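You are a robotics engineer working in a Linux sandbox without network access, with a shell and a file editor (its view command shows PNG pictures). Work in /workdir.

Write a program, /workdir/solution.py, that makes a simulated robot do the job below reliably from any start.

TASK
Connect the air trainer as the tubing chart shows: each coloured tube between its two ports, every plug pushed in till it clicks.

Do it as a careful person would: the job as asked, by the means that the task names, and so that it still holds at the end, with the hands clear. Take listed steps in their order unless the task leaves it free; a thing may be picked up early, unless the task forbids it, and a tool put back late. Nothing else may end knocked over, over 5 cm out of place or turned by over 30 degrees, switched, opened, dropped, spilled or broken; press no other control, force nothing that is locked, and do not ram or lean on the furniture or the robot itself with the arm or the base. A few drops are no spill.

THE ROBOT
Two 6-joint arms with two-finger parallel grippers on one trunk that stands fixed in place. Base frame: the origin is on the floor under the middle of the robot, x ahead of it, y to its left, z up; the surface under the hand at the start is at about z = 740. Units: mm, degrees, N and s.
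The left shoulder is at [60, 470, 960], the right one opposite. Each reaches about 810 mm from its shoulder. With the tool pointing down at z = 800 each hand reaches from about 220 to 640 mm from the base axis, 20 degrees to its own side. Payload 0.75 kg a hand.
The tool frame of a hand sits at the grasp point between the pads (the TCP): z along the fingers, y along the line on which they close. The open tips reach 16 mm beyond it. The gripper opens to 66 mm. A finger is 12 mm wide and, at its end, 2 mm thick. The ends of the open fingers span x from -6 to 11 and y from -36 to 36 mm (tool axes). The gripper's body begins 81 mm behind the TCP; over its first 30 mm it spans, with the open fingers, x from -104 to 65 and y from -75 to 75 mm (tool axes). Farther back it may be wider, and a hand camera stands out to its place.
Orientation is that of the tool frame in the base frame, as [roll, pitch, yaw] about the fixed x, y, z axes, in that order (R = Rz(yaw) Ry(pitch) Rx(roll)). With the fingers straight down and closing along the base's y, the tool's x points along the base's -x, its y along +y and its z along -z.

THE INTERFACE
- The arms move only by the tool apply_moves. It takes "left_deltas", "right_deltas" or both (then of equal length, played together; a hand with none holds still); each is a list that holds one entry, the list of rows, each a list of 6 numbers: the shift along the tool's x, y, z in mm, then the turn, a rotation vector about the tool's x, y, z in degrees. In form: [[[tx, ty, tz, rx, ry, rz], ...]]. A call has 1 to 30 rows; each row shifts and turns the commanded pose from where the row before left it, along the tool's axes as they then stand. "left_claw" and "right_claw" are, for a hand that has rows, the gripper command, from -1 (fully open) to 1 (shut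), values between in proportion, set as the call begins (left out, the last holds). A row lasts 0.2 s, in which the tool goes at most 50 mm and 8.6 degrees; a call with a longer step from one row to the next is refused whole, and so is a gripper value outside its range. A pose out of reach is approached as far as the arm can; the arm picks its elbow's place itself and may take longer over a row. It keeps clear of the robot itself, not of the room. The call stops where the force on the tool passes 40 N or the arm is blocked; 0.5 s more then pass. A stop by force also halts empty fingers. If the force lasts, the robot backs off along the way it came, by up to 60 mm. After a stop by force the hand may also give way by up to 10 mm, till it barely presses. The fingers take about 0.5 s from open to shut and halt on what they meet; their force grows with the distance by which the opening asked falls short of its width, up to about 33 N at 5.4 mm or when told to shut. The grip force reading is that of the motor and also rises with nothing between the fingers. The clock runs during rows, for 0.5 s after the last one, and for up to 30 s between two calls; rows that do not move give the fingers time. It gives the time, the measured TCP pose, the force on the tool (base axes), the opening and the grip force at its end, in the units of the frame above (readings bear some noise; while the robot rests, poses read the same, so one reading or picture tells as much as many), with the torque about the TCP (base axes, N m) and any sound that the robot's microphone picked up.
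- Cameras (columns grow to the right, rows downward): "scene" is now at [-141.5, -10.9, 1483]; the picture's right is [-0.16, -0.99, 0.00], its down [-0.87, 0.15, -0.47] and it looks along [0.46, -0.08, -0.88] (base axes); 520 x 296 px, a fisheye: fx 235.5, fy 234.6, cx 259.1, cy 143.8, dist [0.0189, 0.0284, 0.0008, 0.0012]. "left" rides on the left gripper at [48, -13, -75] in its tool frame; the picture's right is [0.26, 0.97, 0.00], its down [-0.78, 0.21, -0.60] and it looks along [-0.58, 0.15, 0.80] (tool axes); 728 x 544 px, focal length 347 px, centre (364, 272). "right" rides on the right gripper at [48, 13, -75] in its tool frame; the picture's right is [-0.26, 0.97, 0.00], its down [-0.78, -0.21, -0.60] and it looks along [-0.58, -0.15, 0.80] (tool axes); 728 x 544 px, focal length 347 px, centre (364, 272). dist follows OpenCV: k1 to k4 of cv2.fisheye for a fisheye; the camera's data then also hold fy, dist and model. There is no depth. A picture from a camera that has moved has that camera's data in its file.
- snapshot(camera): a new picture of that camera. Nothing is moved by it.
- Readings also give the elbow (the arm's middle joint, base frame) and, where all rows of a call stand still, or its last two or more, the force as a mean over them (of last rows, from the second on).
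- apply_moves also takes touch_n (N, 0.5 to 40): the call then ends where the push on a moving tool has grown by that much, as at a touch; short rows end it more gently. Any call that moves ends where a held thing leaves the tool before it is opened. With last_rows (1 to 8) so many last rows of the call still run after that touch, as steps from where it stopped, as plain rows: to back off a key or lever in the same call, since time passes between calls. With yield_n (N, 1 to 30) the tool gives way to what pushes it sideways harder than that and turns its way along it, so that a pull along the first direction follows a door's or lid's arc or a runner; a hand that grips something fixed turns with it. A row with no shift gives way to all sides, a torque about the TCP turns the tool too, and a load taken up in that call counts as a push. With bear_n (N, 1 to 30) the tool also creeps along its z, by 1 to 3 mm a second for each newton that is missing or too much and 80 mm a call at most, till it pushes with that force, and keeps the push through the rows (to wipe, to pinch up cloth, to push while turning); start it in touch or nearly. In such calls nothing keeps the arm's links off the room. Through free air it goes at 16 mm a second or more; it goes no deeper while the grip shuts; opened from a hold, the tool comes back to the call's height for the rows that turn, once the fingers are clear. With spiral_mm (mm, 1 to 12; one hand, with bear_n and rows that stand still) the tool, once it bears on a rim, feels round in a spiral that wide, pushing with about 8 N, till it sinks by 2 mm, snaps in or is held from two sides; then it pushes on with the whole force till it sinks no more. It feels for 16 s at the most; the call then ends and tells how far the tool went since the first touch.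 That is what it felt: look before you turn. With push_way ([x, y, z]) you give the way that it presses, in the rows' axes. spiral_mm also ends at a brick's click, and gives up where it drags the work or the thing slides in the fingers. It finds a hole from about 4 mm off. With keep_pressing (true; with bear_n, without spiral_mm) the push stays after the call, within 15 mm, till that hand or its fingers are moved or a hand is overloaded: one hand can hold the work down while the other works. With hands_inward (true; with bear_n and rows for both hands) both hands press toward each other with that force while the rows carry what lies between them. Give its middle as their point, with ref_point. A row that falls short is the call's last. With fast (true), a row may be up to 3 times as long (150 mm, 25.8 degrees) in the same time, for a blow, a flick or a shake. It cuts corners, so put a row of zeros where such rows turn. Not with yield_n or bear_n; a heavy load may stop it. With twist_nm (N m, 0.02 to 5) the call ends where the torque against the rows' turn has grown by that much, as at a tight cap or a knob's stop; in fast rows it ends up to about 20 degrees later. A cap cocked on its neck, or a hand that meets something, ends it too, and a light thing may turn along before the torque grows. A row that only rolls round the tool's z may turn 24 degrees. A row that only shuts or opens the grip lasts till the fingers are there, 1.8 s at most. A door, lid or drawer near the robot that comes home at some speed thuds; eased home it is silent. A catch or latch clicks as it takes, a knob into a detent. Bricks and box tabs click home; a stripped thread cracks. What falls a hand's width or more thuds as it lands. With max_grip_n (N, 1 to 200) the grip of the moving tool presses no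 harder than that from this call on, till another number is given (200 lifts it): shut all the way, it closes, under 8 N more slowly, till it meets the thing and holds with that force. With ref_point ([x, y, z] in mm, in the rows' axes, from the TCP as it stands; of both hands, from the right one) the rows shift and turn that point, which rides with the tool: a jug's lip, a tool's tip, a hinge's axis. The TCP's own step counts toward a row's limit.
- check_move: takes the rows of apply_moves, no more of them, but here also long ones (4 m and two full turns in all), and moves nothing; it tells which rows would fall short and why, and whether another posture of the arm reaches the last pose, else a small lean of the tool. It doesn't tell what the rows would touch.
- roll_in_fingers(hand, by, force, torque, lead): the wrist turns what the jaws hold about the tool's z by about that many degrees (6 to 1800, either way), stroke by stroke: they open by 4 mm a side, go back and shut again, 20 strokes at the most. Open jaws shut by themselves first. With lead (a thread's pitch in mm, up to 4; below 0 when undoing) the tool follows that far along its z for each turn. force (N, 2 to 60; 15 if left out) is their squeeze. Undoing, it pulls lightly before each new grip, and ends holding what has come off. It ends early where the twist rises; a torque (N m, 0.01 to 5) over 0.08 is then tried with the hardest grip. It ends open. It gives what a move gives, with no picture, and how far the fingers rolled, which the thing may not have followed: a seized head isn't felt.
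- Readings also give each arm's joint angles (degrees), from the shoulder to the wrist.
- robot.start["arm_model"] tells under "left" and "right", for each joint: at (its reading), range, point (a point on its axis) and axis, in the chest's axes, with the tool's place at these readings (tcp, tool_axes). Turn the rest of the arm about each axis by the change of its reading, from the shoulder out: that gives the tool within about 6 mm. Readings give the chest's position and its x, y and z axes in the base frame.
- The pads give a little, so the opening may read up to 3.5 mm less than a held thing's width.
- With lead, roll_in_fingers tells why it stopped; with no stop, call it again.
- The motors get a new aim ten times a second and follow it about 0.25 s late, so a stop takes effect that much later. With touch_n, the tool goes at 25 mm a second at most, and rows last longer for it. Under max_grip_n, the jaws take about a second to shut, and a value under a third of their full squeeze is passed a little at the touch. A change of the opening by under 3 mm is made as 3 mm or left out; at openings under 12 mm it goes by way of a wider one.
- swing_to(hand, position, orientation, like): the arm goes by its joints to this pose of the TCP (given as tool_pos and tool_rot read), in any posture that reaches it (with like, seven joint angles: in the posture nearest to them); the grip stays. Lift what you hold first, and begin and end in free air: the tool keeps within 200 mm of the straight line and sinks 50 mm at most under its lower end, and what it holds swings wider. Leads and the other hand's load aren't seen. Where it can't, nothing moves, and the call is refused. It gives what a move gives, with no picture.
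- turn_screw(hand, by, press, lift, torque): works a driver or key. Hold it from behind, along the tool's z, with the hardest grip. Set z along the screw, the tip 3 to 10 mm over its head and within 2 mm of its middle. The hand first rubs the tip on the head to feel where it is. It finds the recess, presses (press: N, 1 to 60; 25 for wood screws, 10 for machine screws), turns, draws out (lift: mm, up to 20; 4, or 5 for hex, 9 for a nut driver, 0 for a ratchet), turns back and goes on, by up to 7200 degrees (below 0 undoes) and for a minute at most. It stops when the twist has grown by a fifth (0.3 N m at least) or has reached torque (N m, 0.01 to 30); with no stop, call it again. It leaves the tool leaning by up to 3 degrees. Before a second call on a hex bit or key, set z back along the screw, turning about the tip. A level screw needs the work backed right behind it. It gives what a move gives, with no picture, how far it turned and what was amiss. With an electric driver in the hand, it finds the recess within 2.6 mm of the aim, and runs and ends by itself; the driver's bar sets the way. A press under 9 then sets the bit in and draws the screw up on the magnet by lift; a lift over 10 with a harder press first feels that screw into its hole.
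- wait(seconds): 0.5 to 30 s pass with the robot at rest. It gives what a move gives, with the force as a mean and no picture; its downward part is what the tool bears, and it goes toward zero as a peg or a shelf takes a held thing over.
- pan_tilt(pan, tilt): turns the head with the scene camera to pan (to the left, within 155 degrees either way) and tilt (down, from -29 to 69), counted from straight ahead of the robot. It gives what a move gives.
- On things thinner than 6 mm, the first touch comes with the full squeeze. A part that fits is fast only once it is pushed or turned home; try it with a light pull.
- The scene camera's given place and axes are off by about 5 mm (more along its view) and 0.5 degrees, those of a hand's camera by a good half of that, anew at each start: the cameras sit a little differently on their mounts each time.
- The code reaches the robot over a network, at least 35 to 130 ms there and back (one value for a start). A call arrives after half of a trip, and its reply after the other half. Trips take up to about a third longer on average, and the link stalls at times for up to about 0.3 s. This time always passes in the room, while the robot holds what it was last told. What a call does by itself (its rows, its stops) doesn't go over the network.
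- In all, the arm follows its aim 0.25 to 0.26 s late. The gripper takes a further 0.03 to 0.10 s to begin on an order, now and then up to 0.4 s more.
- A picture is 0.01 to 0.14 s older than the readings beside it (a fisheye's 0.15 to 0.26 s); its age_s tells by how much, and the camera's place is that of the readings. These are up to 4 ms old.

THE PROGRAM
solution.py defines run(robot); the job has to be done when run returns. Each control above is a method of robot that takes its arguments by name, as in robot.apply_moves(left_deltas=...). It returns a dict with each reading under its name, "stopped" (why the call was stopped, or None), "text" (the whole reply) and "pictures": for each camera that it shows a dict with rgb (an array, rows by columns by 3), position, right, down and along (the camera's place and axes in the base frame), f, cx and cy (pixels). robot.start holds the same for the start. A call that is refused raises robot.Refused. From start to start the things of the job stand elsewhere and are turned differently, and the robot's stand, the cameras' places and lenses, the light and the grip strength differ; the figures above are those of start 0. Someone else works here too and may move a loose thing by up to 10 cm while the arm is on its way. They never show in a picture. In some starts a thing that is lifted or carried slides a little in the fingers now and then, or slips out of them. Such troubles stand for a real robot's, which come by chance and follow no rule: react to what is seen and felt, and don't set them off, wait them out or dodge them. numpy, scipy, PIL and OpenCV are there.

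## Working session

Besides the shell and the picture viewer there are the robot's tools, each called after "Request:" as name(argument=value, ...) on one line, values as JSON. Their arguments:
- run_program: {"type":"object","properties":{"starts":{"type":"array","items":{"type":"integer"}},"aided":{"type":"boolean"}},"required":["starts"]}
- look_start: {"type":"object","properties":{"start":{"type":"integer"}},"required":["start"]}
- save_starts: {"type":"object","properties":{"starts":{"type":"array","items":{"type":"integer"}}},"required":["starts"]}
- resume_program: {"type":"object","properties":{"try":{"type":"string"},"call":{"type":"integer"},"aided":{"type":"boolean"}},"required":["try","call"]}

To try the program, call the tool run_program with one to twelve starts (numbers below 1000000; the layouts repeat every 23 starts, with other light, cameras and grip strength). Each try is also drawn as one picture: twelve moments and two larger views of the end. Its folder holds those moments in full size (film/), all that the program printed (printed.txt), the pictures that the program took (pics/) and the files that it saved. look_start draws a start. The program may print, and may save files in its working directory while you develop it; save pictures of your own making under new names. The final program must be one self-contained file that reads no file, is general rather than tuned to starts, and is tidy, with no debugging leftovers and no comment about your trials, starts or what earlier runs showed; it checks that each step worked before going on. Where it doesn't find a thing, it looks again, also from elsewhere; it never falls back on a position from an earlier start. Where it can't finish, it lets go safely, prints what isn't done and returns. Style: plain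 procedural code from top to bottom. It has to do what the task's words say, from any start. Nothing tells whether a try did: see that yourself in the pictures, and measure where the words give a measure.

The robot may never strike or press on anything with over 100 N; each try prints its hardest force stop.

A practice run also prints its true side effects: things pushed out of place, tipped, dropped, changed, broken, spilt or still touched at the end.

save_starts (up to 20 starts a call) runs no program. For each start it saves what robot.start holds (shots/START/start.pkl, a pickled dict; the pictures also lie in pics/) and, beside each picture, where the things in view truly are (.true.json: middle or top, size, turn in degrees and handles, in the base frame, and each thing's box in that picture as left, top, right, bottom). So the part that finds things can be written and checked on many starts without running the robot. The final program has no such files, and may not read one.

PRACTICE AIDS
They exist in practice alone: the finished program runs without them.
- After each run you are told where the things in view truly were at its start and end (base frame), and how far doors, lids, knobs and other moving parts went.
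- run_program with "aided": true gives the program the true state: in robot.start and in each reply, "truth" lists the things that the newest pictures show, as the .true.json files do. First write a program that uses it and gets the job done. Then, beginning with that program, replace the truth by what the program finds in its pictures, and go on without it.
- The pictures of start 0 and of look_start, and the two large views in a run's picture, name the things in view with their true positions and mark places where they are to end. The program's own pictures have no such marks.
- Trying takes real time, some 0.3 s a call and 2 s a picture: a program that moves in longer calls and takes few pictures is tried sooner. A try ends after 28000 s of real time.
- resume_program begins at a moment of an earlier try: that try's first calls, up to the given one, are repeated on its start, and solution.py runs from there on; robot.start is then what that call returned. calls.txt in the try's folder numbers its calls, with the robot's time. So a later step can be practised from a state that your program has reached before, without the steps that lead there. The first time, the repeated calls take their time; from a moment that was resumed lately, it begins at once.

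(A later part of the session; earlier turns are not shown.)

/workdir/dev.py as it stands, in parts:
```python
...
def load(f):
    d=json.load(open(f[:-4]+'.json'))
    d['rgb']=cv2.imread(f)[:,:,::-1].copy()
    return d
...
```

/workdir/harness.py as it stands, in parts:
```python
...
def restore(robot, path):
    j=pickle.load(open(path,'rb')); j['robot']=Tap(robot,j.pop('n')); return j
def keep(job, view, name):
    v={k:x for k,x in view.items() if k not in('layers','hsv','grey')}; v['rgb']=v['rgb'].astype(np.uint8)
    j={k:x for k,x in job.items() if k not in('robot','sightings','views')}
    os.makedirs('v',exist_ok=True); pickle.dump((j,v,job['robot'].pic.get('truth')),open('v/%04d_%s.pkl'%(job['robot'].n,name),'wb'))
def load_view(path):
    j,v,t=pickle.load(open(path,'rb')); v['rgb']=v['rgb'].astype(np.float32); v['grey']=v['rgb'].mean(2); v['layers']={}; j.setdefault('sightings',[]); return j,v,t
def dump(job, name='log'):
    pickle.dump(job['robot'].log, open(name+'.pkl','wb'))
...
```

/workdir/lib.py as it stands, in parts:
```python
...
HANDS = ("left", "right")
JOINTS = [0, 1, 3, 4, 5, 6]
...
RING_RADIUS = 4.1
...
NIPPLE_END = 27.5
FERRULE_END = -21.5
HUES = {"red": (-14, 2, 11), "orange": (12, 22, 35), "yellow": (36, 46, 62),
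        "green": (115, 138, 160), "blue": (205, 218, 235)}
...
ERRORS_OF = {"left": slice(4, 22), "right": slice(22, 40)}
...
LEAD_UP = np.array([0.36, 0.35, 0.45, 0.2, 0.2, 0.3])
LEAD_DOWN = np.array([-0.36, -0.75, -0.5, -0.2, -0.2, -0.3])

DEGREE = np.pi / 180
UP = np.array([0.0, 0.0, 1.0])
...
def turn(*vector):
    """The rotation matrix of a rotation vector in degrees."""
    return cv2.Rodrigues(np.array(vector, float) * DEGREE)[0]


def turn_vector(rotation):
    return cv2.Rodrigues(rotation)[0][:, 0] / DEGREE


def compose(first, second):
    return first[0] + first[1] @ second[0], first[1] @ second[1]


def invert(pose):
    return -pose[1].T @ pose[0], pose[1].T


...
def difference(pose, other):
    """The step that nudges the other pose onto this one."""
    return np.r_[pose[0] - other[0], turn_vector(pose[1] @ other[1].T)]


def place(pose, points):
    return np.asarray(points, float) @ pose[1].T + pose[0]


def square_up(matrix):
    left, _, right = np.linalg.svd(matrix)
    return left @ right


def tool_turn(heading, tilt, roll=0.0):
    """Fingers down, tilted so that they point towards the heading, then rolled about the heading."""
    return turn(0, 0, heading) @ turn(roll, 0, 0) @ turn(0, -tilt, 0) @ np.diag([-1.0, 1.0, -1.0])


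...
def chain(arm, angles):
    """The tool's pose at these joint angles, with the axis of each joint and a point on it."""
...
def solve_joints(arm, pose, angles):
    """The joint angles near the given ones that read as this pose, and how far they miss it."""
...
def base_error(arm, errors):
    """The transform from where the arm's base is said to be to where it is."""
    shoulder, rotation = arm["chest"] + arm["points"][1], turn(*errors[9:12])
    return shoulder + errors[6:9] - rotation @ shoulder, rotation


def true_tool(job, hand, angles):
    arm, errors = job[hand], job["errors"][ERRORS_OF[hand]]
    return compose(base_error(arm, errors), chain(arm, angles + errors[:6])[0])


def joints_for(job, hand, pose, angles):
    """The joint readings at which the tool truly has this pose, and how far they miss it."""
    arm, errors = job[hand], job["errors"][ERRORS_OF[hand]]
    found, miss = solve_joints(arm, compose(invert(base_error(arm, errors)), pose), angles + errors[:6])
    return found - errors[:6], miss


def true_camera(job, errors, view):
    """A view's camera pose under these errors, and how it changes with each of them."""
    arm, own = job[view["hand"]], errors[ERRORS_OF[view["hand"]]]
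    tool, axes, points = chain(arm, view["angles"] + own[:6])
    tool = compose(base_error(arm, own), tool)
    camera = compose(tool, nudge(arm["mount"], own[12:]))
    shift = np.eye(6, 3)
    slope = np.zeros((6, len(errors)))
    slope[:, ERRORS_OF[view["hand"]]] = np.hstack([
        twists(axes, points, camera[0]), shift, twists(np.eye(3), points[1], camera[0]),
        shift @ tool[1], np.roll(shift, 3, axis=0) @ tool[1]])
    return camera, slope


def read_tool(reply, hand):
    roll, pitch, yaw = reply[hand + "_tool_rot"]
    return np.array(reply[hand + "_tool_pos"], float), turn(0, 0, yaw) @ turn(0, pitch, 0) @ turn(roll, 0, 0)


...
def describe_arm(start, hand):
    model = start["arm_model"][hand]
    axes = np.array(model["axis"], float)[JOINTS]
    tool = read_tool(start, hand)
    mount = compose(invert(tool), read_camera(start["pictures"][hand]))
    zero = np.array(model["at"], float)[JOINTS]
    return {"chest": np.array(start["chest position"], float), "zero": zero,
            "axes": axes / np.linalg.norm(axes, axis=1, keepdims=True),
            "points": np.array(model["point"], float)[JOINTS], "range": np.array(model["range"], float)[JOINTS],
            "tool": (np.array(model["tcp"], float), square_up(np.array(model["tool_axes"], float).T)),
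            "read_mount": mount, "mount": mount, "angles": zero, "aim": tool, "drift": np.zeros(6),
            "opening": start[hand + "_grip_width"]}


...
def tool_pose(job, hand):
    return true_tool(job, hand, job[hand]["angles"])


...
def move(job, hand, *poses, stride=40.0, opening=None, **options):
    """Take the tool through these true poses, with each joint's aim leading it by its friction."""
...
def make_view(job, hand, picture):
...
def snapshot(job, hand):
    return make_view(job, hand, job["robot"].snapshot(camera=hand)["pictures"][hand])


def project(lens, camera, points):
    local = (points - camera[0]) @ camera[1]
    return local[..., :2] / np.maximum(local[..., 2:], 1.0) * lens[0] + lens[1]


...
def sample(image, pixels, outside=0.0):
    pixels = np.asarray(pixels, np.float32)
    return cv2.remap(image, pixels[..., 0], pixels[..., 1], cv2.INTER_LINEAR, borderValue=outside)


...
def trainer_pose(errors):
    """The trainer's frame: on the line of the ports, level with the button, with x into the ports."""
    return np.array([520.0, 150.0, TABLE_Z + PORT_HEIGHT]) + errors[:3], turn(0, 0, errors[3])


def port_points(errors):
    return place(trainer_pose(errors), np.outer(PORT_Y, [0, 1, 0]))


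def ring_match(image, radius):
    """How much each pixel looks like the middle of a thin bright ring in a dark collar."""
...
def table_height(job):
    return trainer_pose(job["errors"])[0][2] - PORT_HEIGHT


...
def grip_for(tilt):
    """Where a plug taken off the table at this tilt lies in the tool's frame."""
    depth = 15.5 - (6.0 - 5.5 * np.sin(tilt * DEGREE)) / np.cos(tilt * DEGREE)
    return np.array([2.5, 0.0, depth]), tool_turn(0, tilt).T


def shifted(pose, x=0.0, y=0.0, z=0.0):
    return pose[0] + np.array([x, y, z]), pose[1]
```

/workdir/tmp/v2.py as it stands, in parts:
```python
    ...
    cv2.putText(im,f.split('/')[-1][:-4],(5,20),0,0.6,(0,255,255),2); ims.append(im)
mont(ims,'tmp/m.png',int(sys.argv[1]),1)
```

Request:
resume_program(try="013_start0", call=66, aided=true)

```text
start 0: the program ran to its end; ended at 81 s after 18 calls; force stops 0; side effects: green link b is still touched; picture: runs/017_start0/film.png
truly, at the start (base frame, mm): red link tube middle [329.0, 30.0, 743.0]; red tube plug middle [478.0, 41.0, 747.0], turned -116.0 degrees; red tube plug middle [412.0, -94.0, 747.0], turned -116.0 degrees; green link tube middle [380.0, 177.0, 743.0]; green tube plug middle [474.0, 191.0, 747.0], turned -103.0 degrees; green tube plug middle [459.0, 124.0, 747.0], turned -102.0 degrees; yellow link tube middle [259.0, -236.0, 745.0]; yellow tube plug middle [351.0, -213.0, 748.0], turned -97.0 degrees; yellow tube plug middle [344.0, -279.0, 748.0], turned -96.0 degrees; blue link tube middle [309.0, 319.0, 743.0]; blue tube plug middle [409.0, 313.0, 747.0], turned -113.0 degrees; blue tube plug middle [382.0, 251.0, 747.0], turned -113.0 degrees; orange link tube middle [326.0, -229.0, 743.0]; orange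 tube plug middle [405.0, -149.0, 747.0], turned -62.0 degrees; orange tube plug middle [436.0, -209.0, 747.0], turned -62.0 degrees; start valve button middle [567.0, 63.0, 830.0], slid to -0.0 (shut 0.0, open 5.0)
truly, at the end (base frame, mm): red link tube middle [329.0, 30.0, 743.0]; red tube plug middle [478.0, 41.0, 747.0], turned -116.0 degrees; green link tube middle [409.0, 118.0, 755.0]; green tube plug middle [475.0, 188.0, 747.0], turned -71.0 degrees; green tube plug middle [509.0, 88.0, 780.0], turned -91.0 degrees; yellow link tube middle [259.0, -236.0, 745.0]; blue link tube middle [309.0, 319.0, 743.0]; orange link tube middle [326.0, -229.0, 743.0]; orange tube plug middle [405.0, -149.0, 747.0], turned -62.0 degrees; orange tube plug middle [436.0, -209.0, 747.0], turned -62.0 degrees; start valve button middle [567.0, 63.0, 830.0], slid to -0.0 (shut 0.0, open 5.0); tubing chart middle [745.0, -167.0, 873.0], turned -89.0 degrees
truly, parts that move: start valve button slides from 0 (shut) to 5 (open) mm: -0 at the start, -0 to -0 on the way, -0 at the end
8 1 moved [ 0.1  0.1  0.3 -0.2  0.5 -0.3] F [-10.9   2.3  -0.4] [ 10. 100. -70.]
push 68 [([475.0, 188.0, 747.0], 16.0, 90), ([503.0, 88.0, 779.0], 0.0, 92)]
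8 2 moved [ 0.3  0.   0.7  0.   1.5 -0.2] F [-11.7   4.5  -3.2] [-50.  90. -60.]
push 70 [([475.0, 188.0, 747.0], 16.0, 90), ([503.0, 88.0, 780.0], 0.0, 91)]
10 3 moved [ 1.5  0.2  1.2 -0.3  2.4 -0.4] F [-12.6   3.5  -3.5] [-30. 120.   0.]
push 72 [([475.0, 188.0, 747.0], 16.0, 90), ([504.0, 88.0, 780.0], -1.0, 90)]
12 3.5 moved [ 2.   0.4  1.3 -0.2  2.7 -0.2] F [-16.4   4.7  -3.2] [-10. 140. -50.]
push 74 [([475.0, 188.0, 747.0], 16.0, 90), ([504.0, 88.0, 780.0], 0.0, 90)]
14 4 moved [ 3.2  0.3  1.5  0.1  3.3 -0.3] F [-20.9   5.7  -1.8] [ 10.  90. -30.]
push 76 [([475.0, 188.0, 747.0], 17.0, 90), ([505.0, 88.0, 780.0], -1.0, 89)]
16 4 moved [ 5.3  0.3  1.5 -0.2  3.2 -0.3] F [-19.4   3.7  -1.8] [140. 320.  40.]
push 78 [([475.0, 188.0, 747.0], 18.0, 90), ([507.0, 88.0, 780.0], -1.0, 89)]
  [call 79 apply_moves] None {'heard': 'snap'}
18 4 moved [ 7.2  0.3  1.4 -0.3  3.2 -0.3] F [-23.    4.7  -3.9] [-20.  70.  20.]
push 80 [([475.0, 188.0, 747.0], 19.0, 90), ([509.0, 88.0, 780.0], -1.0, 89)]
20 4 moved [ 7.4  0.2  1.4 -0.2  3.4 -0.3] F [-27.1   5.4  -2.2] [100. 160. 110.]
push 82 [([475.0, 188.0, 747.0], 19.0, 90), ([509.0, 88.0, 780.0], -1.0, 89)]
20 4 moved [ 7.5  0.2  1.4 -0.2  3.4 -0.3] F [-27.5   4.7   0. ] [10. 90. 80.]
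push 84 [([475.0, 188.0, 747.0], 19.0, 90), ([509.0, 88.0, 780.0], -1.0, 89)]
```

```bash
cd /workdir; cat > solution.py <<'E'
import sys
sys.path.insert(0, '/workdir')
from lib import *
from harness import *
def run(robot):
    job = restore(robot, '/workdir/runs/011_start0/front10.pkl')
    h, c, tilt = 'left', 'green', 22
    arm = job[h]
    tr = trainer_pose(job['errors']); port = port_points(job['errors'])[2]
    grip = grip_for(tilt)
    tip = lambda: (place(compose(tool_pose(job,h), grip), (NIPPLE_END,0,0))-port)@tr[1]
    goal = lambda x,y,z: compose((port+tr[1]@np.array([x-NIPPLE_END,y,z]), tr[1]), invert(grip))
    rng = np.random.default_rng(1); out=[]
    for i in range(50):
        y, z = rng.uniform(-1.1,1.1,2)+[0.3,-0.3]
        track=[]
        for x in (-9,-5,-2.5,-0.5,1.5,3.5):
            r = move(job, h, goal(x,y,z), stride=10)
            track.append(np.r_[x, tip(), arm['force']])
        v = snapshot(job, h); keep(job, v, 'tap')
        out.append((y,z,np.array(track)))
        move(job, h, goal(-4,y,z), stride=10)
    pickle.dump(out, open('taps.pkl','wb'))
    dump(job)
E
```

```text
(no output)
```

Request:
resume_program(try="011_start0", call=63, aided=false)

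```text
start 0: the program ran to its end; ended at 368 s after 400 calls; force stops 0; side effects: green link b is still touched; picture: runs/018_start0/film.png
truly, at the start (base frame, mm): red link tube middle [329.0, 30.0, 743.0]; red tube plug middle [478.0, 41.0, 747.0], turned -116.0 degrees; red tube plug middle [412.0, -94.0, 747.0], turned -116.0 degrees; green link tube middle [380.0, 177.0, 743.0]; green tube plug middle [474.0, 191.0, 747.0], turned -103.0 degrees; green tube plug middle [459.0, 124.0, 747.0], turned -102.0 degrees; yellow link tube middle [259.0, -236.0, 745.0]; yellow tube plug middle [351.0, -213.0, 748.0], turned -97.0 degrees; yellow tube plug middle [344.0, -279.0, 748.0], turned -96.0 degrees; blue link tube middle [309.0, 319.0, 743.0]; blue tube plug middle [409.0, 313.0, 747.0], turned -113.0 degrees; blue tube plug middle [382.0, 251.0, 747.0], turned -113.0 degrees; orange link tube middle [326.0, -229.0, 743.0]; orange tube plug middle [405.0, -149.0, 747.0], turned -62.0 degrees; orange tube plug middle [436.0, -209.0, 747.0], turned -62.0 degrees; start valve button middle [567.0, 63.0, 830.0], slid to -0.0 (shut 0.0, open 5.0)
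truly, at the end (base frame, mm): red link tube middle [329.0, 30.0, 743.0]; red tube plug middle [478.0, 41.0, 747.0], turned -116.0 degrees; green link tube middle [398.0, 123.0, 752.0]; green tube plug middle [475.0, 188.0, 747.0], turned -72.0 degrees; green tube plug middle [492.0, 89.0, 776.0], turned -90.0 degrees; yellow link tube middle [259.0, -236.0, 745.0]; blue link tube middle [309.0, 319.0, 743.0]; orange link tube middle [326.0, -229.0, 743.0]; orange tube plug middle [405.0, -149.0, 747.0], turned -62.0 degrees; orange tube plug middle [436.0, -209.0, 747.0], turned -62.0 degrees; tubing chart middle [745.0, -167.0, 873.0], turned -89.0 degrees
truly, parts that move: start valve button slides from 0 (shut) to 5 (open) mm: -0 at the start, -0 to -0 on the way, -0 at the end
```

```bash
cd /workdir; python3 - <<'E'
import pickle, numpy as np
np.set_printoptions(precision=1, suppress=True, linewidth=200)
o=pickle.load(open('runs/018_start0/taps.pkl','rb'))
for y,z,t in sorted(o,key=lambda a:a[2][-1,1]): print('%5.1f %5.1f'%(y,z), ' | '.join('%4.1f %4.1f %4.1f'%tuple(r[1:4]) for r in t[1:]), t[-1,4:])
E
```

```text
 -0.5  -0.5 -5.8  1.9 -1.8 | -2.1  0.9  2.1 | -1.0 -1.2  2.8 | -1.0 -3.0 -1.1 | -1.0 -4.3 -1.2 [-8.3  4.4  3.2]
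 -0.7  -0.2 -4.0  2.2  1.0 | -1.1 -2.3  3.6 | -1.1 -3.2  2.5 | -1.0 -1.5 -1.8 | -0.9 -1.4 -1.8 [-8.5  5.   2.7]
 -0.5   0.7 -5.3 -0.5  4.5 | -2.3 -0.8  1.8 | -1.1 -2.4  1.2 | -1.1 -2.4  0.8 | -0.9 -2.4  0.2 [-9.1  5.2  3.1]
 -0.2  -1.4 -4.5 -0.4  2.4 | -2.2  0.3  0.1 | -0.2 -0.0 -1.5 |  0.5 -0.5 -1.6 |  0.5 -0.5 -1.6 [-7.9  5.2  4.5]
  0.7  -1.0 -4.8  1.2  0.6 | -2.2  0.1  2.1 | -1.2  1.6 -1.1 |  0.5  0.0 -2.0 |  0.6 -0.3 -2.0 [-8.4  6.5  2.7]
 -0.4  -0.8 -5.3  0.3  1.5 | -1.9 -0.5  1.9 | -0.4 -1.4 -0.5 |  0.5 -0.4 -1.2 |  0.7 -0.4 -1.3 [-8.3  6.5  3.3]
  0.4  -1.3 -4.8  1.6 -0.4 | -2.5 -0.1  1.3 | -0.8  0.3 -0.1 |  0.7 -0.1 -1.2 |  0.7 -0.1 -1.2 [-7.4  5.3  3.8]
 -0.4   0.4 -4.5 -2.1  3.4 | -2.3 -1.0  3.0 | -1.0 -1.5  1.7 | -0.9 -1.6  0.1 |  0.8 -0.5 -1.1 [-8.3  6.9  2.4]
  0.5  -0.8 -4.8  0.6  2.3 | -2.9  1.0  0.7 | -0.4 -0.8 -0.1 |  0.6  0.1 -1.7 |  0.8 -0.0 -1.6 [-9.1  7.   2.6]
  0.3  -1.1 -4.0  0.2  2.6 | -2.6  0.6  0.0 | -0.7  0.9 -0.5 |  0.2 -0.0 -1.8 |  0.8 -0.0 -1.6 [-9.7  6.6  3.7]
  0.6   0.3 -6.6  0.9  0.2 | -1.1 -1.4  4.4 | -0.8 -0.1  1.1 |  0.1  0.8 -0.7 |  0.8  0.2 -0.9 [-5.9  4.4  0.5]
 -0.6  -0.0 -6.7 -1.1  0.1 | -1.9 -0.2  3.0 | -0.8 -1.4 -0.6 | -0.7 -1.4 -0.8 |  0.9 -0.3 -1.2 [-8.2  6.   2. ]
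 -0.1   0.3 -4.7  0.8  3.0 | -2.9 -0.7  1.7 | -0.6 -0.1  0.1 |  0.7 -0.3 -0.9 |  1.0 -0.3 -1.0 [-9.3  6.8  2.2]
 -0.4   0.7 -5.3  0.6  2.3 | -2.7 -0.9  1.8 | -0.7 -0.7  0.2 |  0.1 -0.2 -0.1 |  1.0 -0.1 -1.0 [-7.2  7.6  1.4]
  0.5   0.6 -3.6  2.2  4.3 | -1.5  0.8  2.2 | -1.0 -0.4  1.6 | -0.3 -0.3 -0.1 |  1.1  0.0 -1.1 [-6.   5.3  0.3]
  1.0   0.7 -4.9  1.5  3.6 | -2.2 -0.2  2.5 | -0.9  0.1  1.6 | -0.2  0.6 -0.0 |  1.2  0.3 -1.2 [-4.3  4.1 -0.7]
 -0.4  -1.2 -5.0  0.8 -1.6 | -1.7 -0.7  2.1 | -1.0 -1.5  0.6 |  1.0  0.3 -1.2 |  1.4  0.1 -1.3 [-7.7  6.8  2.9]
  0.3   0.7 -5.1  0.1  2.8 | -2.5 -0.3  2.2 | -0.6 -0.6  0.0 |  0.3  0.1 -0.3 |  1.4  0.1 -1.0 [-5.3  4.6  0.3]
  0.0   0.2 -4.8  1.2  3.7 | -2.7 -1.1  1.4 | -0.5 -0.5  0.1 |  0.6 -0.2 -0.6 |  1.5  0.1 -1.3 [-4.4  3.1 -0.1]
  0.9  -0.9 -4.8  2.7 -0.6 | -1.5  0.4  3.0 | -2.0  0.5  0.3 |  0.9  0.3 -1.2 |  1.7  0.0 -1.2 [-4.8  4.1  1.8]
  0.7   0.6 -5.8  2.0  0.6 | -1.2  0.4  3.4 | -1.2  1.1  0.9 | -0.4  0.6  0.1 |  1.7  0.2 -1.2 [-6.   5.1  0.3]
  0.3   0.8 -4.9  1.9  2.5 | -2.0  0.2  2.4 | -0.9 -0.9  1.4 | -1.0 -1.8  0.8 |  1.7  0.0 -1.0 [-6.1  4.9  0.4]
  1.0  -0.3 -5.2  2.4  1.1 | -1.9  0.1  2.9 | -1.0  0.9  1.4 |  1.1  0.1 -1.0 |  1.7  0.3 -1.0 [-5.4  3.8  0.6]
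 -0.5   0.4 -4.2  0.1  4.3 | -2.8 -1.7  2.7 | -0.1 -0.2 -0.1 |  0.5 -0.5 -1.0 |  1.8  0.3 -1.4 [-6.1  5.2  1. ]
  1.1   0.5 -6.5  2.5 -0.7 | -2.0  0.3  5.3 | -1.0 -0.3  1.7 |  0.1 -0.1 -0.1 |  1.8  0.2 -1.2 [-5.7  4.7 -0.1]
  1.2  -0.5 -5.5  1.4  0.2 | -1.2  0.8  2.9 | -1.0  0.2  1.4 |  0.4  0.5 -1.4 |  1.8  0.1 -1.1 [-5.7  4.7  1.5]
  0.6   0.2 -4.6  0.9  2.2 | -2.0 -0.2  2.2 | -0.9 -0.5  1.0 |  1.0  0.0 -0.9 |  1.8 -0.1 -1.1 [-5.4  4.  -0.1]
 -0.2  -0.5 -6.3  1.4 -1.8 | -2.0 -0.9  3.4 | -1.2 -1.0  0.7 |  0.9 -0.2 -1.2 |  1.9  0.1 -1.3 [-6.3  5.3  1.4]
  1.0   0.5 -5.5  1.4  1.8 | -2.6  1.1  3.6 | -1.1  1.3  0.6 | -0.9  0.9  0.5 |  1.9  0.1 -1.3 [-6.3  5.7  0.2]
 -0.5  -0.3 -4.8  0.7  3.5 | -2.7 -1.3  1.1 | -0.5  0.8 -0.4 |  0.8  0.4 -1.0 |  1.9  0.1 -1.2 [-6.7  7.   1.5]
  1.3   0.2 -4.7  1.5  4.2 | -1.1  0.8  1.6 | -1.2  1.5  0.3 |  0.2  0.9 -0.5 |  1.9  0.2 -0.9 [-5.9  5.2  1.8]
  0.0  -0.7 -3.9 -2.0  2.7 | -2.7 -0.4  1.0 | -0.7  0.0  0.4 |  1.4  0.2 -1.2 |  1.9  0.3 -1.4 [-7.4  6.9  2.5]
  1.0  -0.5 -5.4  2.1  1.8 | -2.7  0.2  1.9 | -0.5  0.2  0.2 |  1.1  0.5 -1.0 |  2.0  0.4 -0.9 [-5.2  3.3  2.1]
  0.9  -0.8 -5.7  2.3 -1.0 | -2.5  0.3  4.1 | -0.9 -2.0  1.7 |  0.9  0.6 -1.1 |  2.0  0.2 -1.0 [-6.1  4.9  2.2]
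  0.7  -0.9 -5.2  2.2 -1.0 | -2.2  0.2  2.4 | -0.8  0.5  2.5 |  0.4  0.4 -0.9 |  2.0  0.0 -1.3 [-6.9  6.3  3.6]
  0.1  -1.4 -5.6  0.7  0.4 | -2.6  0.2  0.9 | -0.8 -0.7 -0.9 |  1.5  0.3 -1.2 |  2.0  0.2 -1.3 [-5.8  7.6  2.2]
  0.4  -0.8 -5.8  0.6  1.1 | -1.7  0.3  1.4 | -1.0 -0.4  0.2 |  1.6  0.2 -1.1 |  2.1  0.1 -1.2 [-6.6  5.5  2.9]
  0.3   0.3 -4.3  1.4  1.9 | -1.5 -0.3  3.6 | -1.2 -1.6  0.2 |  0.6  0.1 -0.7 |  2.1  0.3 -1.1 [-5.7  4.7  2.5]
  0.9  -0.2 -5.4  2.2  0.0 | -1.2 -1.6  4.6 | -1.1 -0.8  2.2 |  0.3  1.0 -0.9 |  2.1  0.2 -0.9 [-6.1  5.9  2.1]
  0.7   0.3 -5.1  0.8  3.7 | -2.0  1.3  1.3 | -1.1  0.7  1.3 |  0.8  0.2 -0.9 |  2.1  0.2 -1.1 [-5.7  5.   0.4]
  1.0  -1.3 -5.3  0.1  2.7 | -1.7  1.0 -0.4 | -0.4  1.2 -2.0 |  0.7  0.8 -1.2 |  2.2  0.2 -1.1 [-6.8  4.8  1.1]
  1.1  -0.4 -5.4  3.3  0.5 | -2.7  0.5  2.9 | -0.6  0.3  0.7 |  1.4  0.3 -0.8 |  2.2  0.0 -1.1 [-6.7  5.   1. ]
  0.6   0.5 -6.0  1.0  1.2 | -2.3 -0.8  2.6 | -1.2  0.8  1.2 | -0.2  0.5  0.1 |  2.2  0.1 -1.0 [-6.9  5.3  2. ]
  0.5  -1.3 -5.1  3.4 -2.2 | -2.2  0.3  2.7 | -0.8 -0.5  0.6 |  1.1  0.2 -1.1 |  2.3  0.1 -1.4 [-6.5  5.4  1.6]
 -0.3   0.0 -5.2  1.7  0.3 | -2.1 -1.7  3.7 | -1.0 -1.5  1.9 |  0.5  0.6 -1.4 |  2.3 -0.0 -1.0 [-6.5  6.6  1.3]
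  1.0  -0.8 -5.6  1.7  0.5 | -2.6  1.1  1.2 | -0.9  1.7 -0.1 |  0.8  0.5 -1.0 |  2.5  0.1 -1.0 [-5.8  4.1  2.3]
  0.2  -1.3 -5.5  0.9  1.0 | -2.1  0.9  1.2 | -0.2  0.6 -0.5 |  2.4  0.1 -1.2 |  2.5  0.2 -1.2 [-2.6  1.4  2.1]
  1.0  -1.0 -4.9  2.3 -0.4 | -2.9  0.6  2.4 | -1.0  0.9  0.5 |  0.7  0.5 -1.2 |  2.7  0.1 -1.3 [-6.4  4.5  1.2]
 -0.1  -0.5 -5.1 -0.5  2.6 | -1.2 -2.7  4.0 | -1.3  1.2 -1.4 |  0.6  0.8 -1.5 |  2.8  0.1 -0.9 [-4.6  3.7  1.4]
 -0.1  -0.4 -6.1  0.8 -0.8 | -1.6 -1.6  4.2 | -1.0 -2.6  2.1 | -0.0  0.8 -1.7 |  2.9  0.2 -1.0 [-6.7  7.1  3.4]
```

```bash
cd /workdir; cat > tmp/lay.py <<'E'
import json, glob, numpy as np, cv2, pickle
COL=dict(red=(0,0,220),green=(0,160,0),yellow=(0,210,230),blue=(220,80,0),orange=(0,120,255))
PORT_Y=np.array([159.0, 104.9, 24.8, -26.2, -104.2, -150.2, -196.1, -242.1, -310.0, -415.7])
CH={"red": (0, 5), "green": (1, 2), "yellow": (3, 4), "blue": (6, 8), "orange": (7, 9)}
ims=[]; S=0.42; LAY={}
for s in range(23):
    th=[]
    for f in glob.glob(f'shots/{s}/pics/*.true.json'):
        d=json.load(open(f)); d=d if isinstance(d,list) else d.get('things',d)
        for t in d:
            if not any(t['name']==u['name'] and t['centre']==u['centre'] for u in th): th.append(t)
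    im=np.full((int(470*S),int(1100*S),3),255,np.uint8)
    P=lambda p:(int((600-p[1])*S),int((650-p[0])*S))
    b=[t for t in th if 'button' in t['name']]
    cv2.line(im,P((200,600)),P((200,-500)),(150,150,150)); cv2.line(im,P((200,0)),P((650,0)),(200,200,200))
    LAY[s]=dict(plugs={})
    if b:
        bx,by=b[0]['centre'][:2]; LAY[s]['port']=(bx-48,by)
        cv2.line(im,P((bx-38,by+200)),P((bx-38,by-460)),(0,0,0),2)
        for c,ps in CH.items():
            for p in ps: cv2.circle(im,P((bx-45,by+PORT_Y[p])),4,COL[c],-1)
    for c in CH:
        pl=[t for t in th if t['name']==c+' tube plug']
        LAY[s]['plugs'][c]=[(t['centre'],t['yaw']+90) for t in pl]
        E=[]
        for t in pl:
            a=np.radians(t['yaw']+90); d=np.array([np.cos(a),np.sin(a)]); m=np.array(t['centre'][:2])
            cv2.line(im,P(m-16*d),P(m+20*d),COL[c],4); E.append((m-24*d,d))
        if len(E)==2:
            k=205 if c=='red' else 148
            C=np.array([E[0][0],E[0][0]-k*E[0][1],E[1][0]-k*E[1][1],E[1][0]]); u=np.linspace(0,1,30)[:,None]
            pts=(1-u)**3*C[0]+3*u*(1-u)**2*C[1]+3*u*u*(1-u)*C[2]+u**3*C[3]
            cv2.polylines(im,[np.array([P(p) for p in pts])],False,COL[c],1,cv2.LINE_AA)
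    cv2.putText(im,str(s),(5,15),0,0.5,(0,0,0)); cv2.rectangle(im,(0,0),(im.shape[1]-1,im.shape[0]-1),(0,0,0)); ims.append(im)
pickle.dump(LAY,open('tmp/lay.pkl','wb'))
ims.append(ims[0]*0+255)
cv2.imwrite('tmp/m.png',np.vstack([np.hstack(ims[r:r+4]) for r in range(0,24,4)]))
E
python3 tmp/lay.py
```

```text
(no output)
```

View /workdir/tmp/m.png

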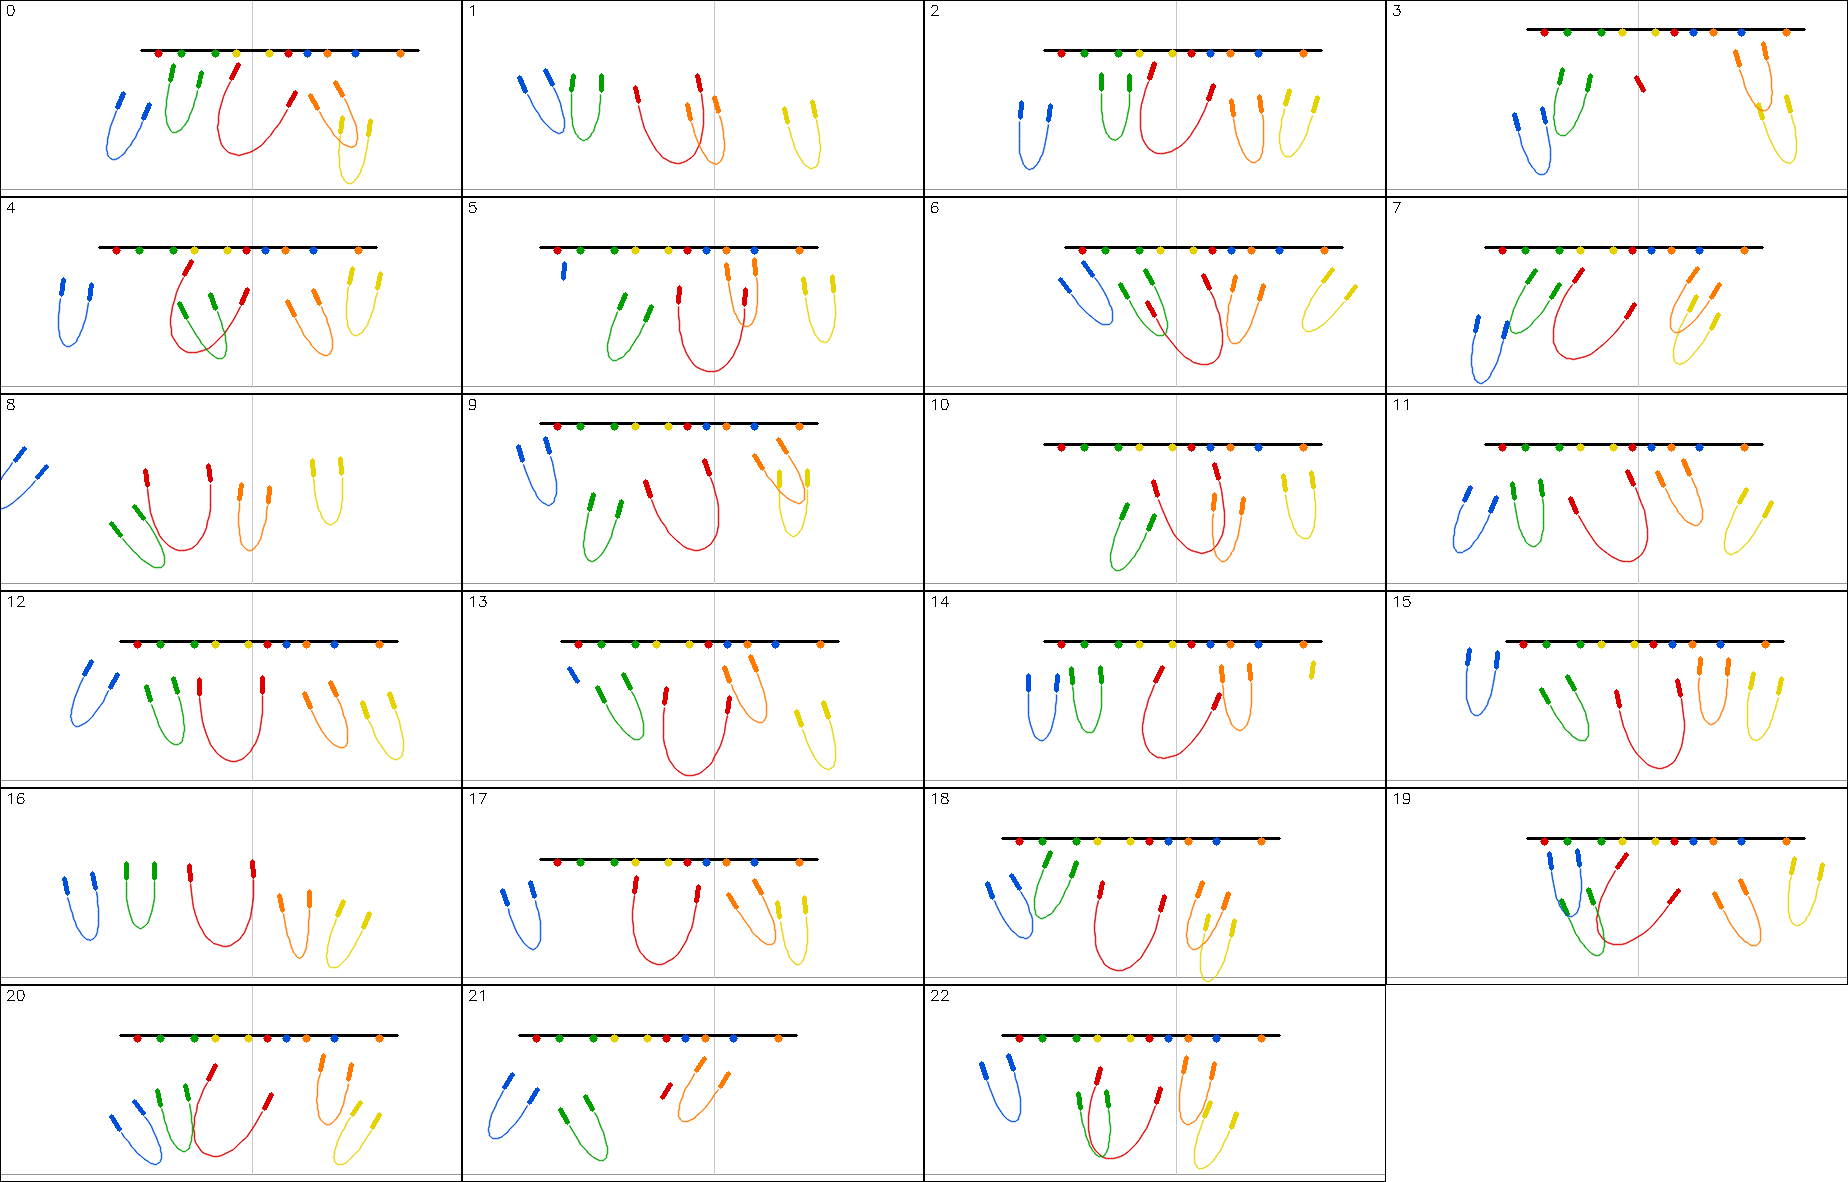

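```bash
cd /workdir; python3 - <<'E'
import pickle, numpy as np
np.set_printoptions(precision=3, suppress=True, linewidth=200)
from lib import *
s=pickle.load(open('shots/0/start.pkl','rb'))
for h in HANDS:
    a=describe_arm(s,h)
    t,ax,pt=chain(a,np.zeros(6))
    print(h); print(np.c_[ax,pt,a['range']]); print(t)
E
for k in 3 7 12; do python3 - <<E
import pickle, numpy as np
from lib import *
s=pickle.load(open('shots/$k/start.pkl','rb'))
a=describe_arm(s,'left'); t,ax,pt=chain(a,np.zeros(6)); print(pt[[1,2,4]].round(1).tolist(), t[0].round(1), ax[0].round(3))
E
done
```

```text
left
[[   0.       0.      -1.      60.     470.1    911.9   -175.     175.   ]
 [  -0.       1.       0.      60.     470.1    960.    -104.      70.   ]
 [  -0.       1.      -0.     119.521  470.072 1259.965    2.     178.   ]
 [  -0.      -0.      -1.     119.478  470.059 1460.02  -175.     175.   ]
 [   0.       1.       0.     119.511  470.084 1560.014 -105.     126.   ]
 [   0.       0.      -1.     119.476  470.105 1664.74  -175.     175.   ]]
(array([ 119.463,  470.166, 1759.766]), array([[ 1.   ,  0.001, -0.001],
       [-0.001,  1.   , -0.   ],
       [ 0.001,  0.   ,  1.   ]]))
right
[[   0.       0.       1.      60.    -469.9    912.    -175.     175.   ]
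 [   0.       1.       0.      60.    -469.9    960.    -104.      70.   ]
 [   0.       1.      -0.     119.566 -469.908 1260.037    2.     178.   ]
 [   0.      -0.       1.     119.618 -469.956 1460.041 -175.     175.   ]
 [   0.       1.       0.     119.595 -469.91  1560.05  -105.     126.   ]
 [   0.      -0.       1.     119.644 -469.959 1664.873 -175.     175.   ]]
(array([ 119.586, -469.968, 1759.792]), array([[ 1.   , -0.001, -0.001],
       [ 0.001,  1.   , -0.   ],
       [ 0.001,  0.   ,  1.   ]]))
[[60.0, 470.0, 960.0], [119.6, 470.0, 1260.0], [119.6, 470.0, 1560.0]] [ 119.6  470.  1759.7] [ 0.  0. -1.]
[[60.0, 469.9, 960.1], [119.6, 469.9, 1260.1], [119.5, 469.9, 1560.0]] [ 119.5  469.9 1759.8] [ 0.  0. -1.]
[[60.0, 469.9, 959.9], [119.6, 469.9, 1259.9], [119.6, 469.9, 1559.9]] [ 119.6  469.9 1759.7] [ 0.  0. -1.]
```

```bash
cd /workdir; cp -r src tmp/src_v1; python3 - <<'E'
s=open('src/a_head.py').read()
s=s.replace('''DEGREE = np.pi / 180''','''# The joints' stiffness in N mm for a degree, and the most by which an aim may lead the first joint.
STIFFNESS = np.array([1260.0, 3500.0, 3500.0, 800.0, 1050.0, 190.0])
LONGEST_LEAD = 6.0

DEGREE = np.pi / 180''')
s=s.replace('''HUES = {''','''TUBE_LENGTH = {"red": 430.0, "green": 270.0, "yellow": 270.0, "blue": 270.0, "orange": 270.0}
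HUES = {''')
open('src/a_head.py','w').write(s)

s=open('src/b_geom.py').read()
a=s.index('def joints_for'); b=s.index('def true_camera')
s=s[:a]+'''def posture(arm, pose):
    """The joint angles for a pose, with the elbow up and the wrist bent down. None if out of reach."""
    upper, fore, hand = np.linalg.norm(arm["points"][[2, 4]] - arm["points"][[1, 2]], axis=1).tolist() + [200.0]
    x, y, z = pose[0] - hand * pose[1][:, 2] - arm["chest"] - arm["points"][1]
    far = np.sqrt(x * x + y * y + z * z)
    if not 150 < far < upper + fore - 3:
        return None
    swing, slope = np.arctan2(y, x) / DEGREE, np.arccos(z / far) / DEGREE
    shoulder = slope - np.arccos((upper ** 2 + far ** 2 - fore ** 2) / (2 * upper * far)) / DEGREE - 11.24
    forearm = slope + np.arccos((fore ** 2 + far ** 2 - upper ** 2) / (2 * fore * far)) / DEGREE
    wrist = (turn(0, 0, swing) @ turn(0, forearm, 0)).T @ pose[1]
    roll, bend, spin = np.array([np.arctan2(wrist[1, 2], wrist[0, 2]), np.arccos(min(wrist[2, 2], 1.0)),
                                 np.arctan2(wrist[2, 1], -wrist[2, 0])]) / DEGREE
    way = np.sign(arm["axes"][0][2])
    return np.array([way * swing, shoulder, forearm - shoulder, way * roll, bend, way * spin])


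def strain(job, hand, pose):
    """How awkward a true pose is for an arm: 0 when easy, infinite near its limits or a straight wrist."""
    arm, errors = job[hand], job["errors"][ERRORS_OF[hand]]
    angles = posture(arm, compose(invert(base_error(arm, errors)), pose))
    if angles is None:
        return np.inf
    _, shoulder, elbow, roll, bend, spin = angles - errors[:6]
    excess = np.array([(shoulder - 54) / 13, (55 - elbow) / 25, (elbow - 135) / 20, (abs(roll) - 60) / 60,
                       (28 - bend) / 18, (bend - 105) / 15, (abs(spin) - 140) / 28])
    return np.inf if excess.max() > 1 else 6 * np.sum(np.maximum(excess, 0) ** 2)


def joints_for(job, hand, pose):
    """The joint readings at which the tool truly has this pose."""
    arm, errors = job[hand], job["errors"][ERRORS_OF[hand]]
    seen = compose(invert(base_error(arm, errors)), pose)
    angles = posture(arm, seen)
    if angles is None:
        raise RuntimeError(f"the {hand} arm can't reach {np.round(pose[0])}")
    return solve_joints(arm, seen, angles)[0] - errors[:6]


'''+s[b:]
s=s.replace('''def place(pose''','''def shifted(pose, x=0.0, y=0.0, z=0.0):
    return pose[0] + np.array([x, y, z]), pose[1]


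def place(pose''')
open('src/b_geom.py','w').write(s)
E
cat > src/c_move.py <<'E'


# ---------------------------------------------------------------- moving

def take_readings(job, reply):
    for hand in HANDS:
        arm = job[hand]
        rough = np.array(reply[hand + "_joint angles"], float)[JOINTS]
        arm["angles"] = solve_joints(arm, read_tool(reply, hand), rough)[0]
        arm["opening"] = reply[hand + "_grip_width"]
        arm["force"] = np.array(reply[hand + "_force"], float)


def tool_pose(job, hand):
    return true_tool(job, hand, job[hand]["angles"])


def rows_between(arm, start, end, stride):
    """The rows that take the joints' aims evenly from start to end, each about a stride long at most."""
    count = int(np.abs(end - start).max() / 9) + 1
    while True:
        poses = [chain(arm, angles)[0] for angles in np.linspace(start, end, count + 1)]
        steps = [compose(invert(pose), following) for pose, following in zip(poses, poses[1:])]
        rows = np.array([np.r_[shift, turn_vector(rotation)] for shift, rotation in steps])
        excess = (np.linalg.norm(rows.reshape(-1, 2, 3), axis=2) / [stride, 8.0]).max()
        if excess <= 1:
            return rows.tolist()
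        count = int(count * excess) + 1


def send_aims(job, hand, aims, stride=40.0, opening=None):
    """Command the joints through these aims. Returns the last reply."""
    arm = job[hand]
    rows = []
    for aim in aims:
        rows += rows_between(arm, arm["aim"], aim, stride)
        arm["aim"] = aim
    claw = {} if opening is None else {hand + "_claw": float(np.clip(1 - opening / 33, -1, 1))}
    for first in range(0, len(rows), 30):
        reply = job["robot"].apply_moves(**{hand + "_deltas": [rows[first:first + 30]]}, **claw)
        take_readings(job, reply)
        if reply["stopped"]:
            arm["aim"], arm["drift"] = arm["angles"], np.zeros(6)
            break
    return reply


def move(job, hand, *poses, stride=40.0, opening=None, free=True):
    """Take the tool through these true poses, with each joint's aim leading it by its friction.

    What short moves through free air miss by is learnt for the next ones. Tells if it got through."""
    arm = job[hand]
    before = angles = arm["angles"]
    lead, aims = arm["aim"] - before, []
    for pose in poses:
        last, angles = angles, joints_for(job, hand, pose)
        sliding = np.clip(np.abs(angles - last) / 0.12, 0, 1)
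        resting = np.clip(lead - arm["drift"], 0.8 * LEAD_DOWN, 0.8 * LEAD_UP)
        lead = sliding * np.where(angles > last, LEAD_UP, LEAD_DOWN) + (1 - sliding) * resting + arm["drift"]
        aims.append(angles + lead)
    if send_aims(job, hand, aims, stride, opening)["stopped"]:
        return False
    if free:
        gain = np.where(np.abs(angles - before) < 3, 0.4, 0.0) * sliding
        arm["drift"] = np.clip(0.9 * arm["drift"] + gain * (angles - arm["angles"]), -0.6, 0.6)
    return True


def set_fingers(job, hand, opening):
    send_aims(job, hand, [job[hand]["aim"]], opening=opening)


def side_of(hand):
    return 1 if hand == "left" else -1


def rise(job, hand, height):
    """Go straight up to this height over the table, leaning towards the shoulder if the arm is too short."""
    position, rotation = tool_pose(job, hand)
    pose = np.r_[position[:2], table_height(job) + height], rotation
    inward = np.r_[(job[hand]["chest"] + job[hand]["points"][1] - position)[:2], 0.0]
    if pose[0][2] > position[2] + 10:
        for lean in (0.0, 0.02, 0.05, 0.1):
            if posture(job[hand], shifted(pose, *(lean + 0.02) * inward * [1, 1, 0] - 0.04 * inward)) is not None:
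                move(job, hand, shifted(pose, *lean * inward), stride=25.0)
                return


def park(job, hand):
    """Take a hand up and out of the other one's way."""
    if not job[hand]["parked"]:
        rise(job, hand, 130.0)
        move(job, hand, (np.array([400.0, 450.0 * side_of(hand), 1000.0]), tool_turn(0, -5)))
        job[hand]["parked"] = True


def travel(job, hand, *poses, opening=None):
    """Take an empty hand to these poses over everything that is on the table."""
    park(job, HANDS[hand == "left"])
    job[hand]["parked"] = False
    if np.linalg.norm(difference(poses[0], tool_pose(job, hand))[[0, 1, 5]]) > 25:
        rise(job, hand, 110.0)
    if not move(job, hand, *poses, opening=opening):
        raise RuntimeError(f"the {hand} hand was stopped on its way")
E
python3 - <<'E'
s=open('/workdir/src/b_geom.py').read()
s=s.replace('''    zero = np.array(model["at"], float)[JOINTS]
    return {"chest"''','''    zero = np.array(model["at"], float)[JOINTS]
    arm = {"chest"''')
a=s.index('    arm = {"chest"')
s=s[:a]+'''    arm = {"chest": np.array(start["chest position"], float), "zero": zero,
           "axes": axes / np.linalg.norm(axes, axis=1, keepdims=True), "points": np.array(model["point"], float)[JOINTS],
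           "tool": (np.array(model["tcp"], float), square_up(np.array(model["tool_axes"], float).T)),
           "read_mount": mount, "mount": mount, "drift": np.zeros(6), "opening": start[hand + "_grip_width"],
           "parked": False}
    arm["aim"] = arm["angles"] = solve_joints(arm, tool, zero)[0]
    return arm
'''
open('/workdir/src/b_geom.py','w').write(s)
E
cat > tmp/d2.py <<'E'
import sys; sys.path.insert(0,'/workdir')
from lib import *; from harness import *
import glob
# ring match with and without blur, near and far
for f in sorted(glob.glob('runs/011_start0/v/*.pkl')):
    j,v,t=load_view(f)
    tr=trainer_pose(j['errors']); pt=port_points(j['errors'])[2]
    grain=0.4; a=np.arange(-10,10,grain); grid=np.stack(np.broadcast_arrays(0.0,a[None],a[:,None]),-1)
    flat=sample(v['grey'],project(v['lens'],v['camera'],place((pt,tr[1]),grid)))
    print(f[-14:],[[round(float(ring_match(cv2.GaussianBlur(flat,(0,0),s),sc*RING_RADIUS/grain)[15:-15,15:-15].max()),2) for sc in (0.9,0.95,1,1.05)] for s in (0.1,0.7,1.0)])
E
python3 tmp/d2.py
```

```text
0043_above.pkl [[0.88, 0.84, 0.7, 0.49], [0.93, 0.9, 0.77, 0.56], [0.95, 0.93, 0.8, 0.6]]
/0048_down.pkl [[0.86, 0.82, 0.69, 0.5], [0.93, 0.9, 0.77, 0.57], [0.96, 0.93, 0.81, 0.61]]
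/0050_shut.pkl [[0.04, 0.04, 0.04, 0.03], [0.04, 0.04, 0.03, 0.03], [0.04, 0.04, 0.03, 0.03]]
052_lifted.pkl [[0.22, 0.23, 0.23, 0.23], [0.22, 0.23, 0.24, 0.24], [0.22, 0.23, 0.24, 0.23]]
0054_front.pkl [[0.89, 0.86, 0.72, 0.51], [0.94, 0.92, 0.78, 0.57], [0.96, 0.93, 0.81, 0.6]]
0057_front.pkl [[0.89, 0.86, 0.72, 0.5], [0.95, 0.92, 0.78, 0.56], [0.97, 0.94, 0.81, 0.6]]
0063_front.pkl [[0.64, 0.61, 0.52, 0.37], [0.63, 0.61, 0.53, 0.39], [0.6, 0.58, 0.51, 0.38]]
```

```bash
cd /workdir; cat > tmp/d2.py <<'E'
import sys; sys.path.insert(0,'/workdir')
from lib import *; from harness import *
import glob, json
j=pickle.load(open('runs/010_start0/cal.pkl','rb'))
tr=trainer_pose(j['errors']); P=port_points(j['errors'])
for f in sorted(glob.glob('runs/010_start0/pics/*.png'))[:40]:
    if 'scene' in f: continue
    h='left' if 'left' in f else 'right'
    d=json.load(open(f[:-4]+'.json')); d['rgb']=cv2.imread(f)[:,:,::-1]
    sg=[s for s in j['sightings'] if s['hand']==h]
    for s in sg:
        j[h]['angles']=s['angles']; v=make_view(j,h,d)
        if np.abs(v['angles']-s['angles']).max()>0.1: continue
        out=[]
        for p in s['ports']:
            grain=0.4; a=np.arange(-10,10,grain); grid=np.stack(np.broadcast_arrays(0.0,a[None],a[:,None]),-1)
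            flat=sample(v['grey'],project(v['lens'],v['camera'],place((P[p],tr[1]),grid)))
            sc=np.arange(0.8,1.1,0.025); m=[ring_match(cv2.GaussianBlur(flat,(0,0),0.8),k*RING_RADIUS/grain)[15:-15,15:-15].max() for k in sc]
            out.append('%d:%.2f(%.2f,d%d)'%(p,sc[np.argmax(m)]*4.1,max(m),np.linalg.norm(P[p]-v['camera'][0])))
        print(f[-13:],*out)
E
python3 tmp/d2.py
```

```text
/009_left.png 0:3.79(0.94,d306) 1:3.79(0.95,d299) 2:3.79(0.95,d306) 3:3.69(0.96,d320) 4:3.69(0.96,d356)
/012_left.png 2:3.79(0.97,d240) 3:3.79(0.96,d234)
/016_left.png 1:3.79(0.97,d177)
/018_left.png 0:3.79(0.95,d292)
/021_left.png 0:3.79(0.96,d288) 1:3.79(0.96,d288) 2:3.79(0.94,d307)
029_right.png 1:3.69(0.91,d390) 2:3.69(0.89,d344) 3:3.79(0.91,d322) 4:3.79(0.91,d302) 5:3.79(0.90,d300) 6:3.79(0.90,d304) 7:3.79(0.88,d315) 8:3.79(0.88,d342) 9:3.48(0.79,d404)
031_right.png 4:3.79(0.94,d234) 5:3.79(0.92,d241)
036_right.png 6:3.79(0.85,d168) 7:3.79(0.95,d172) 8:3.79(0.94,d199)
038_right.png 8:3.79(0.86,d286)
041_right.png 7:3.79(0.87,d316) 8:3.79(0.88,d298) 9:3.79(0.90,d299)
```

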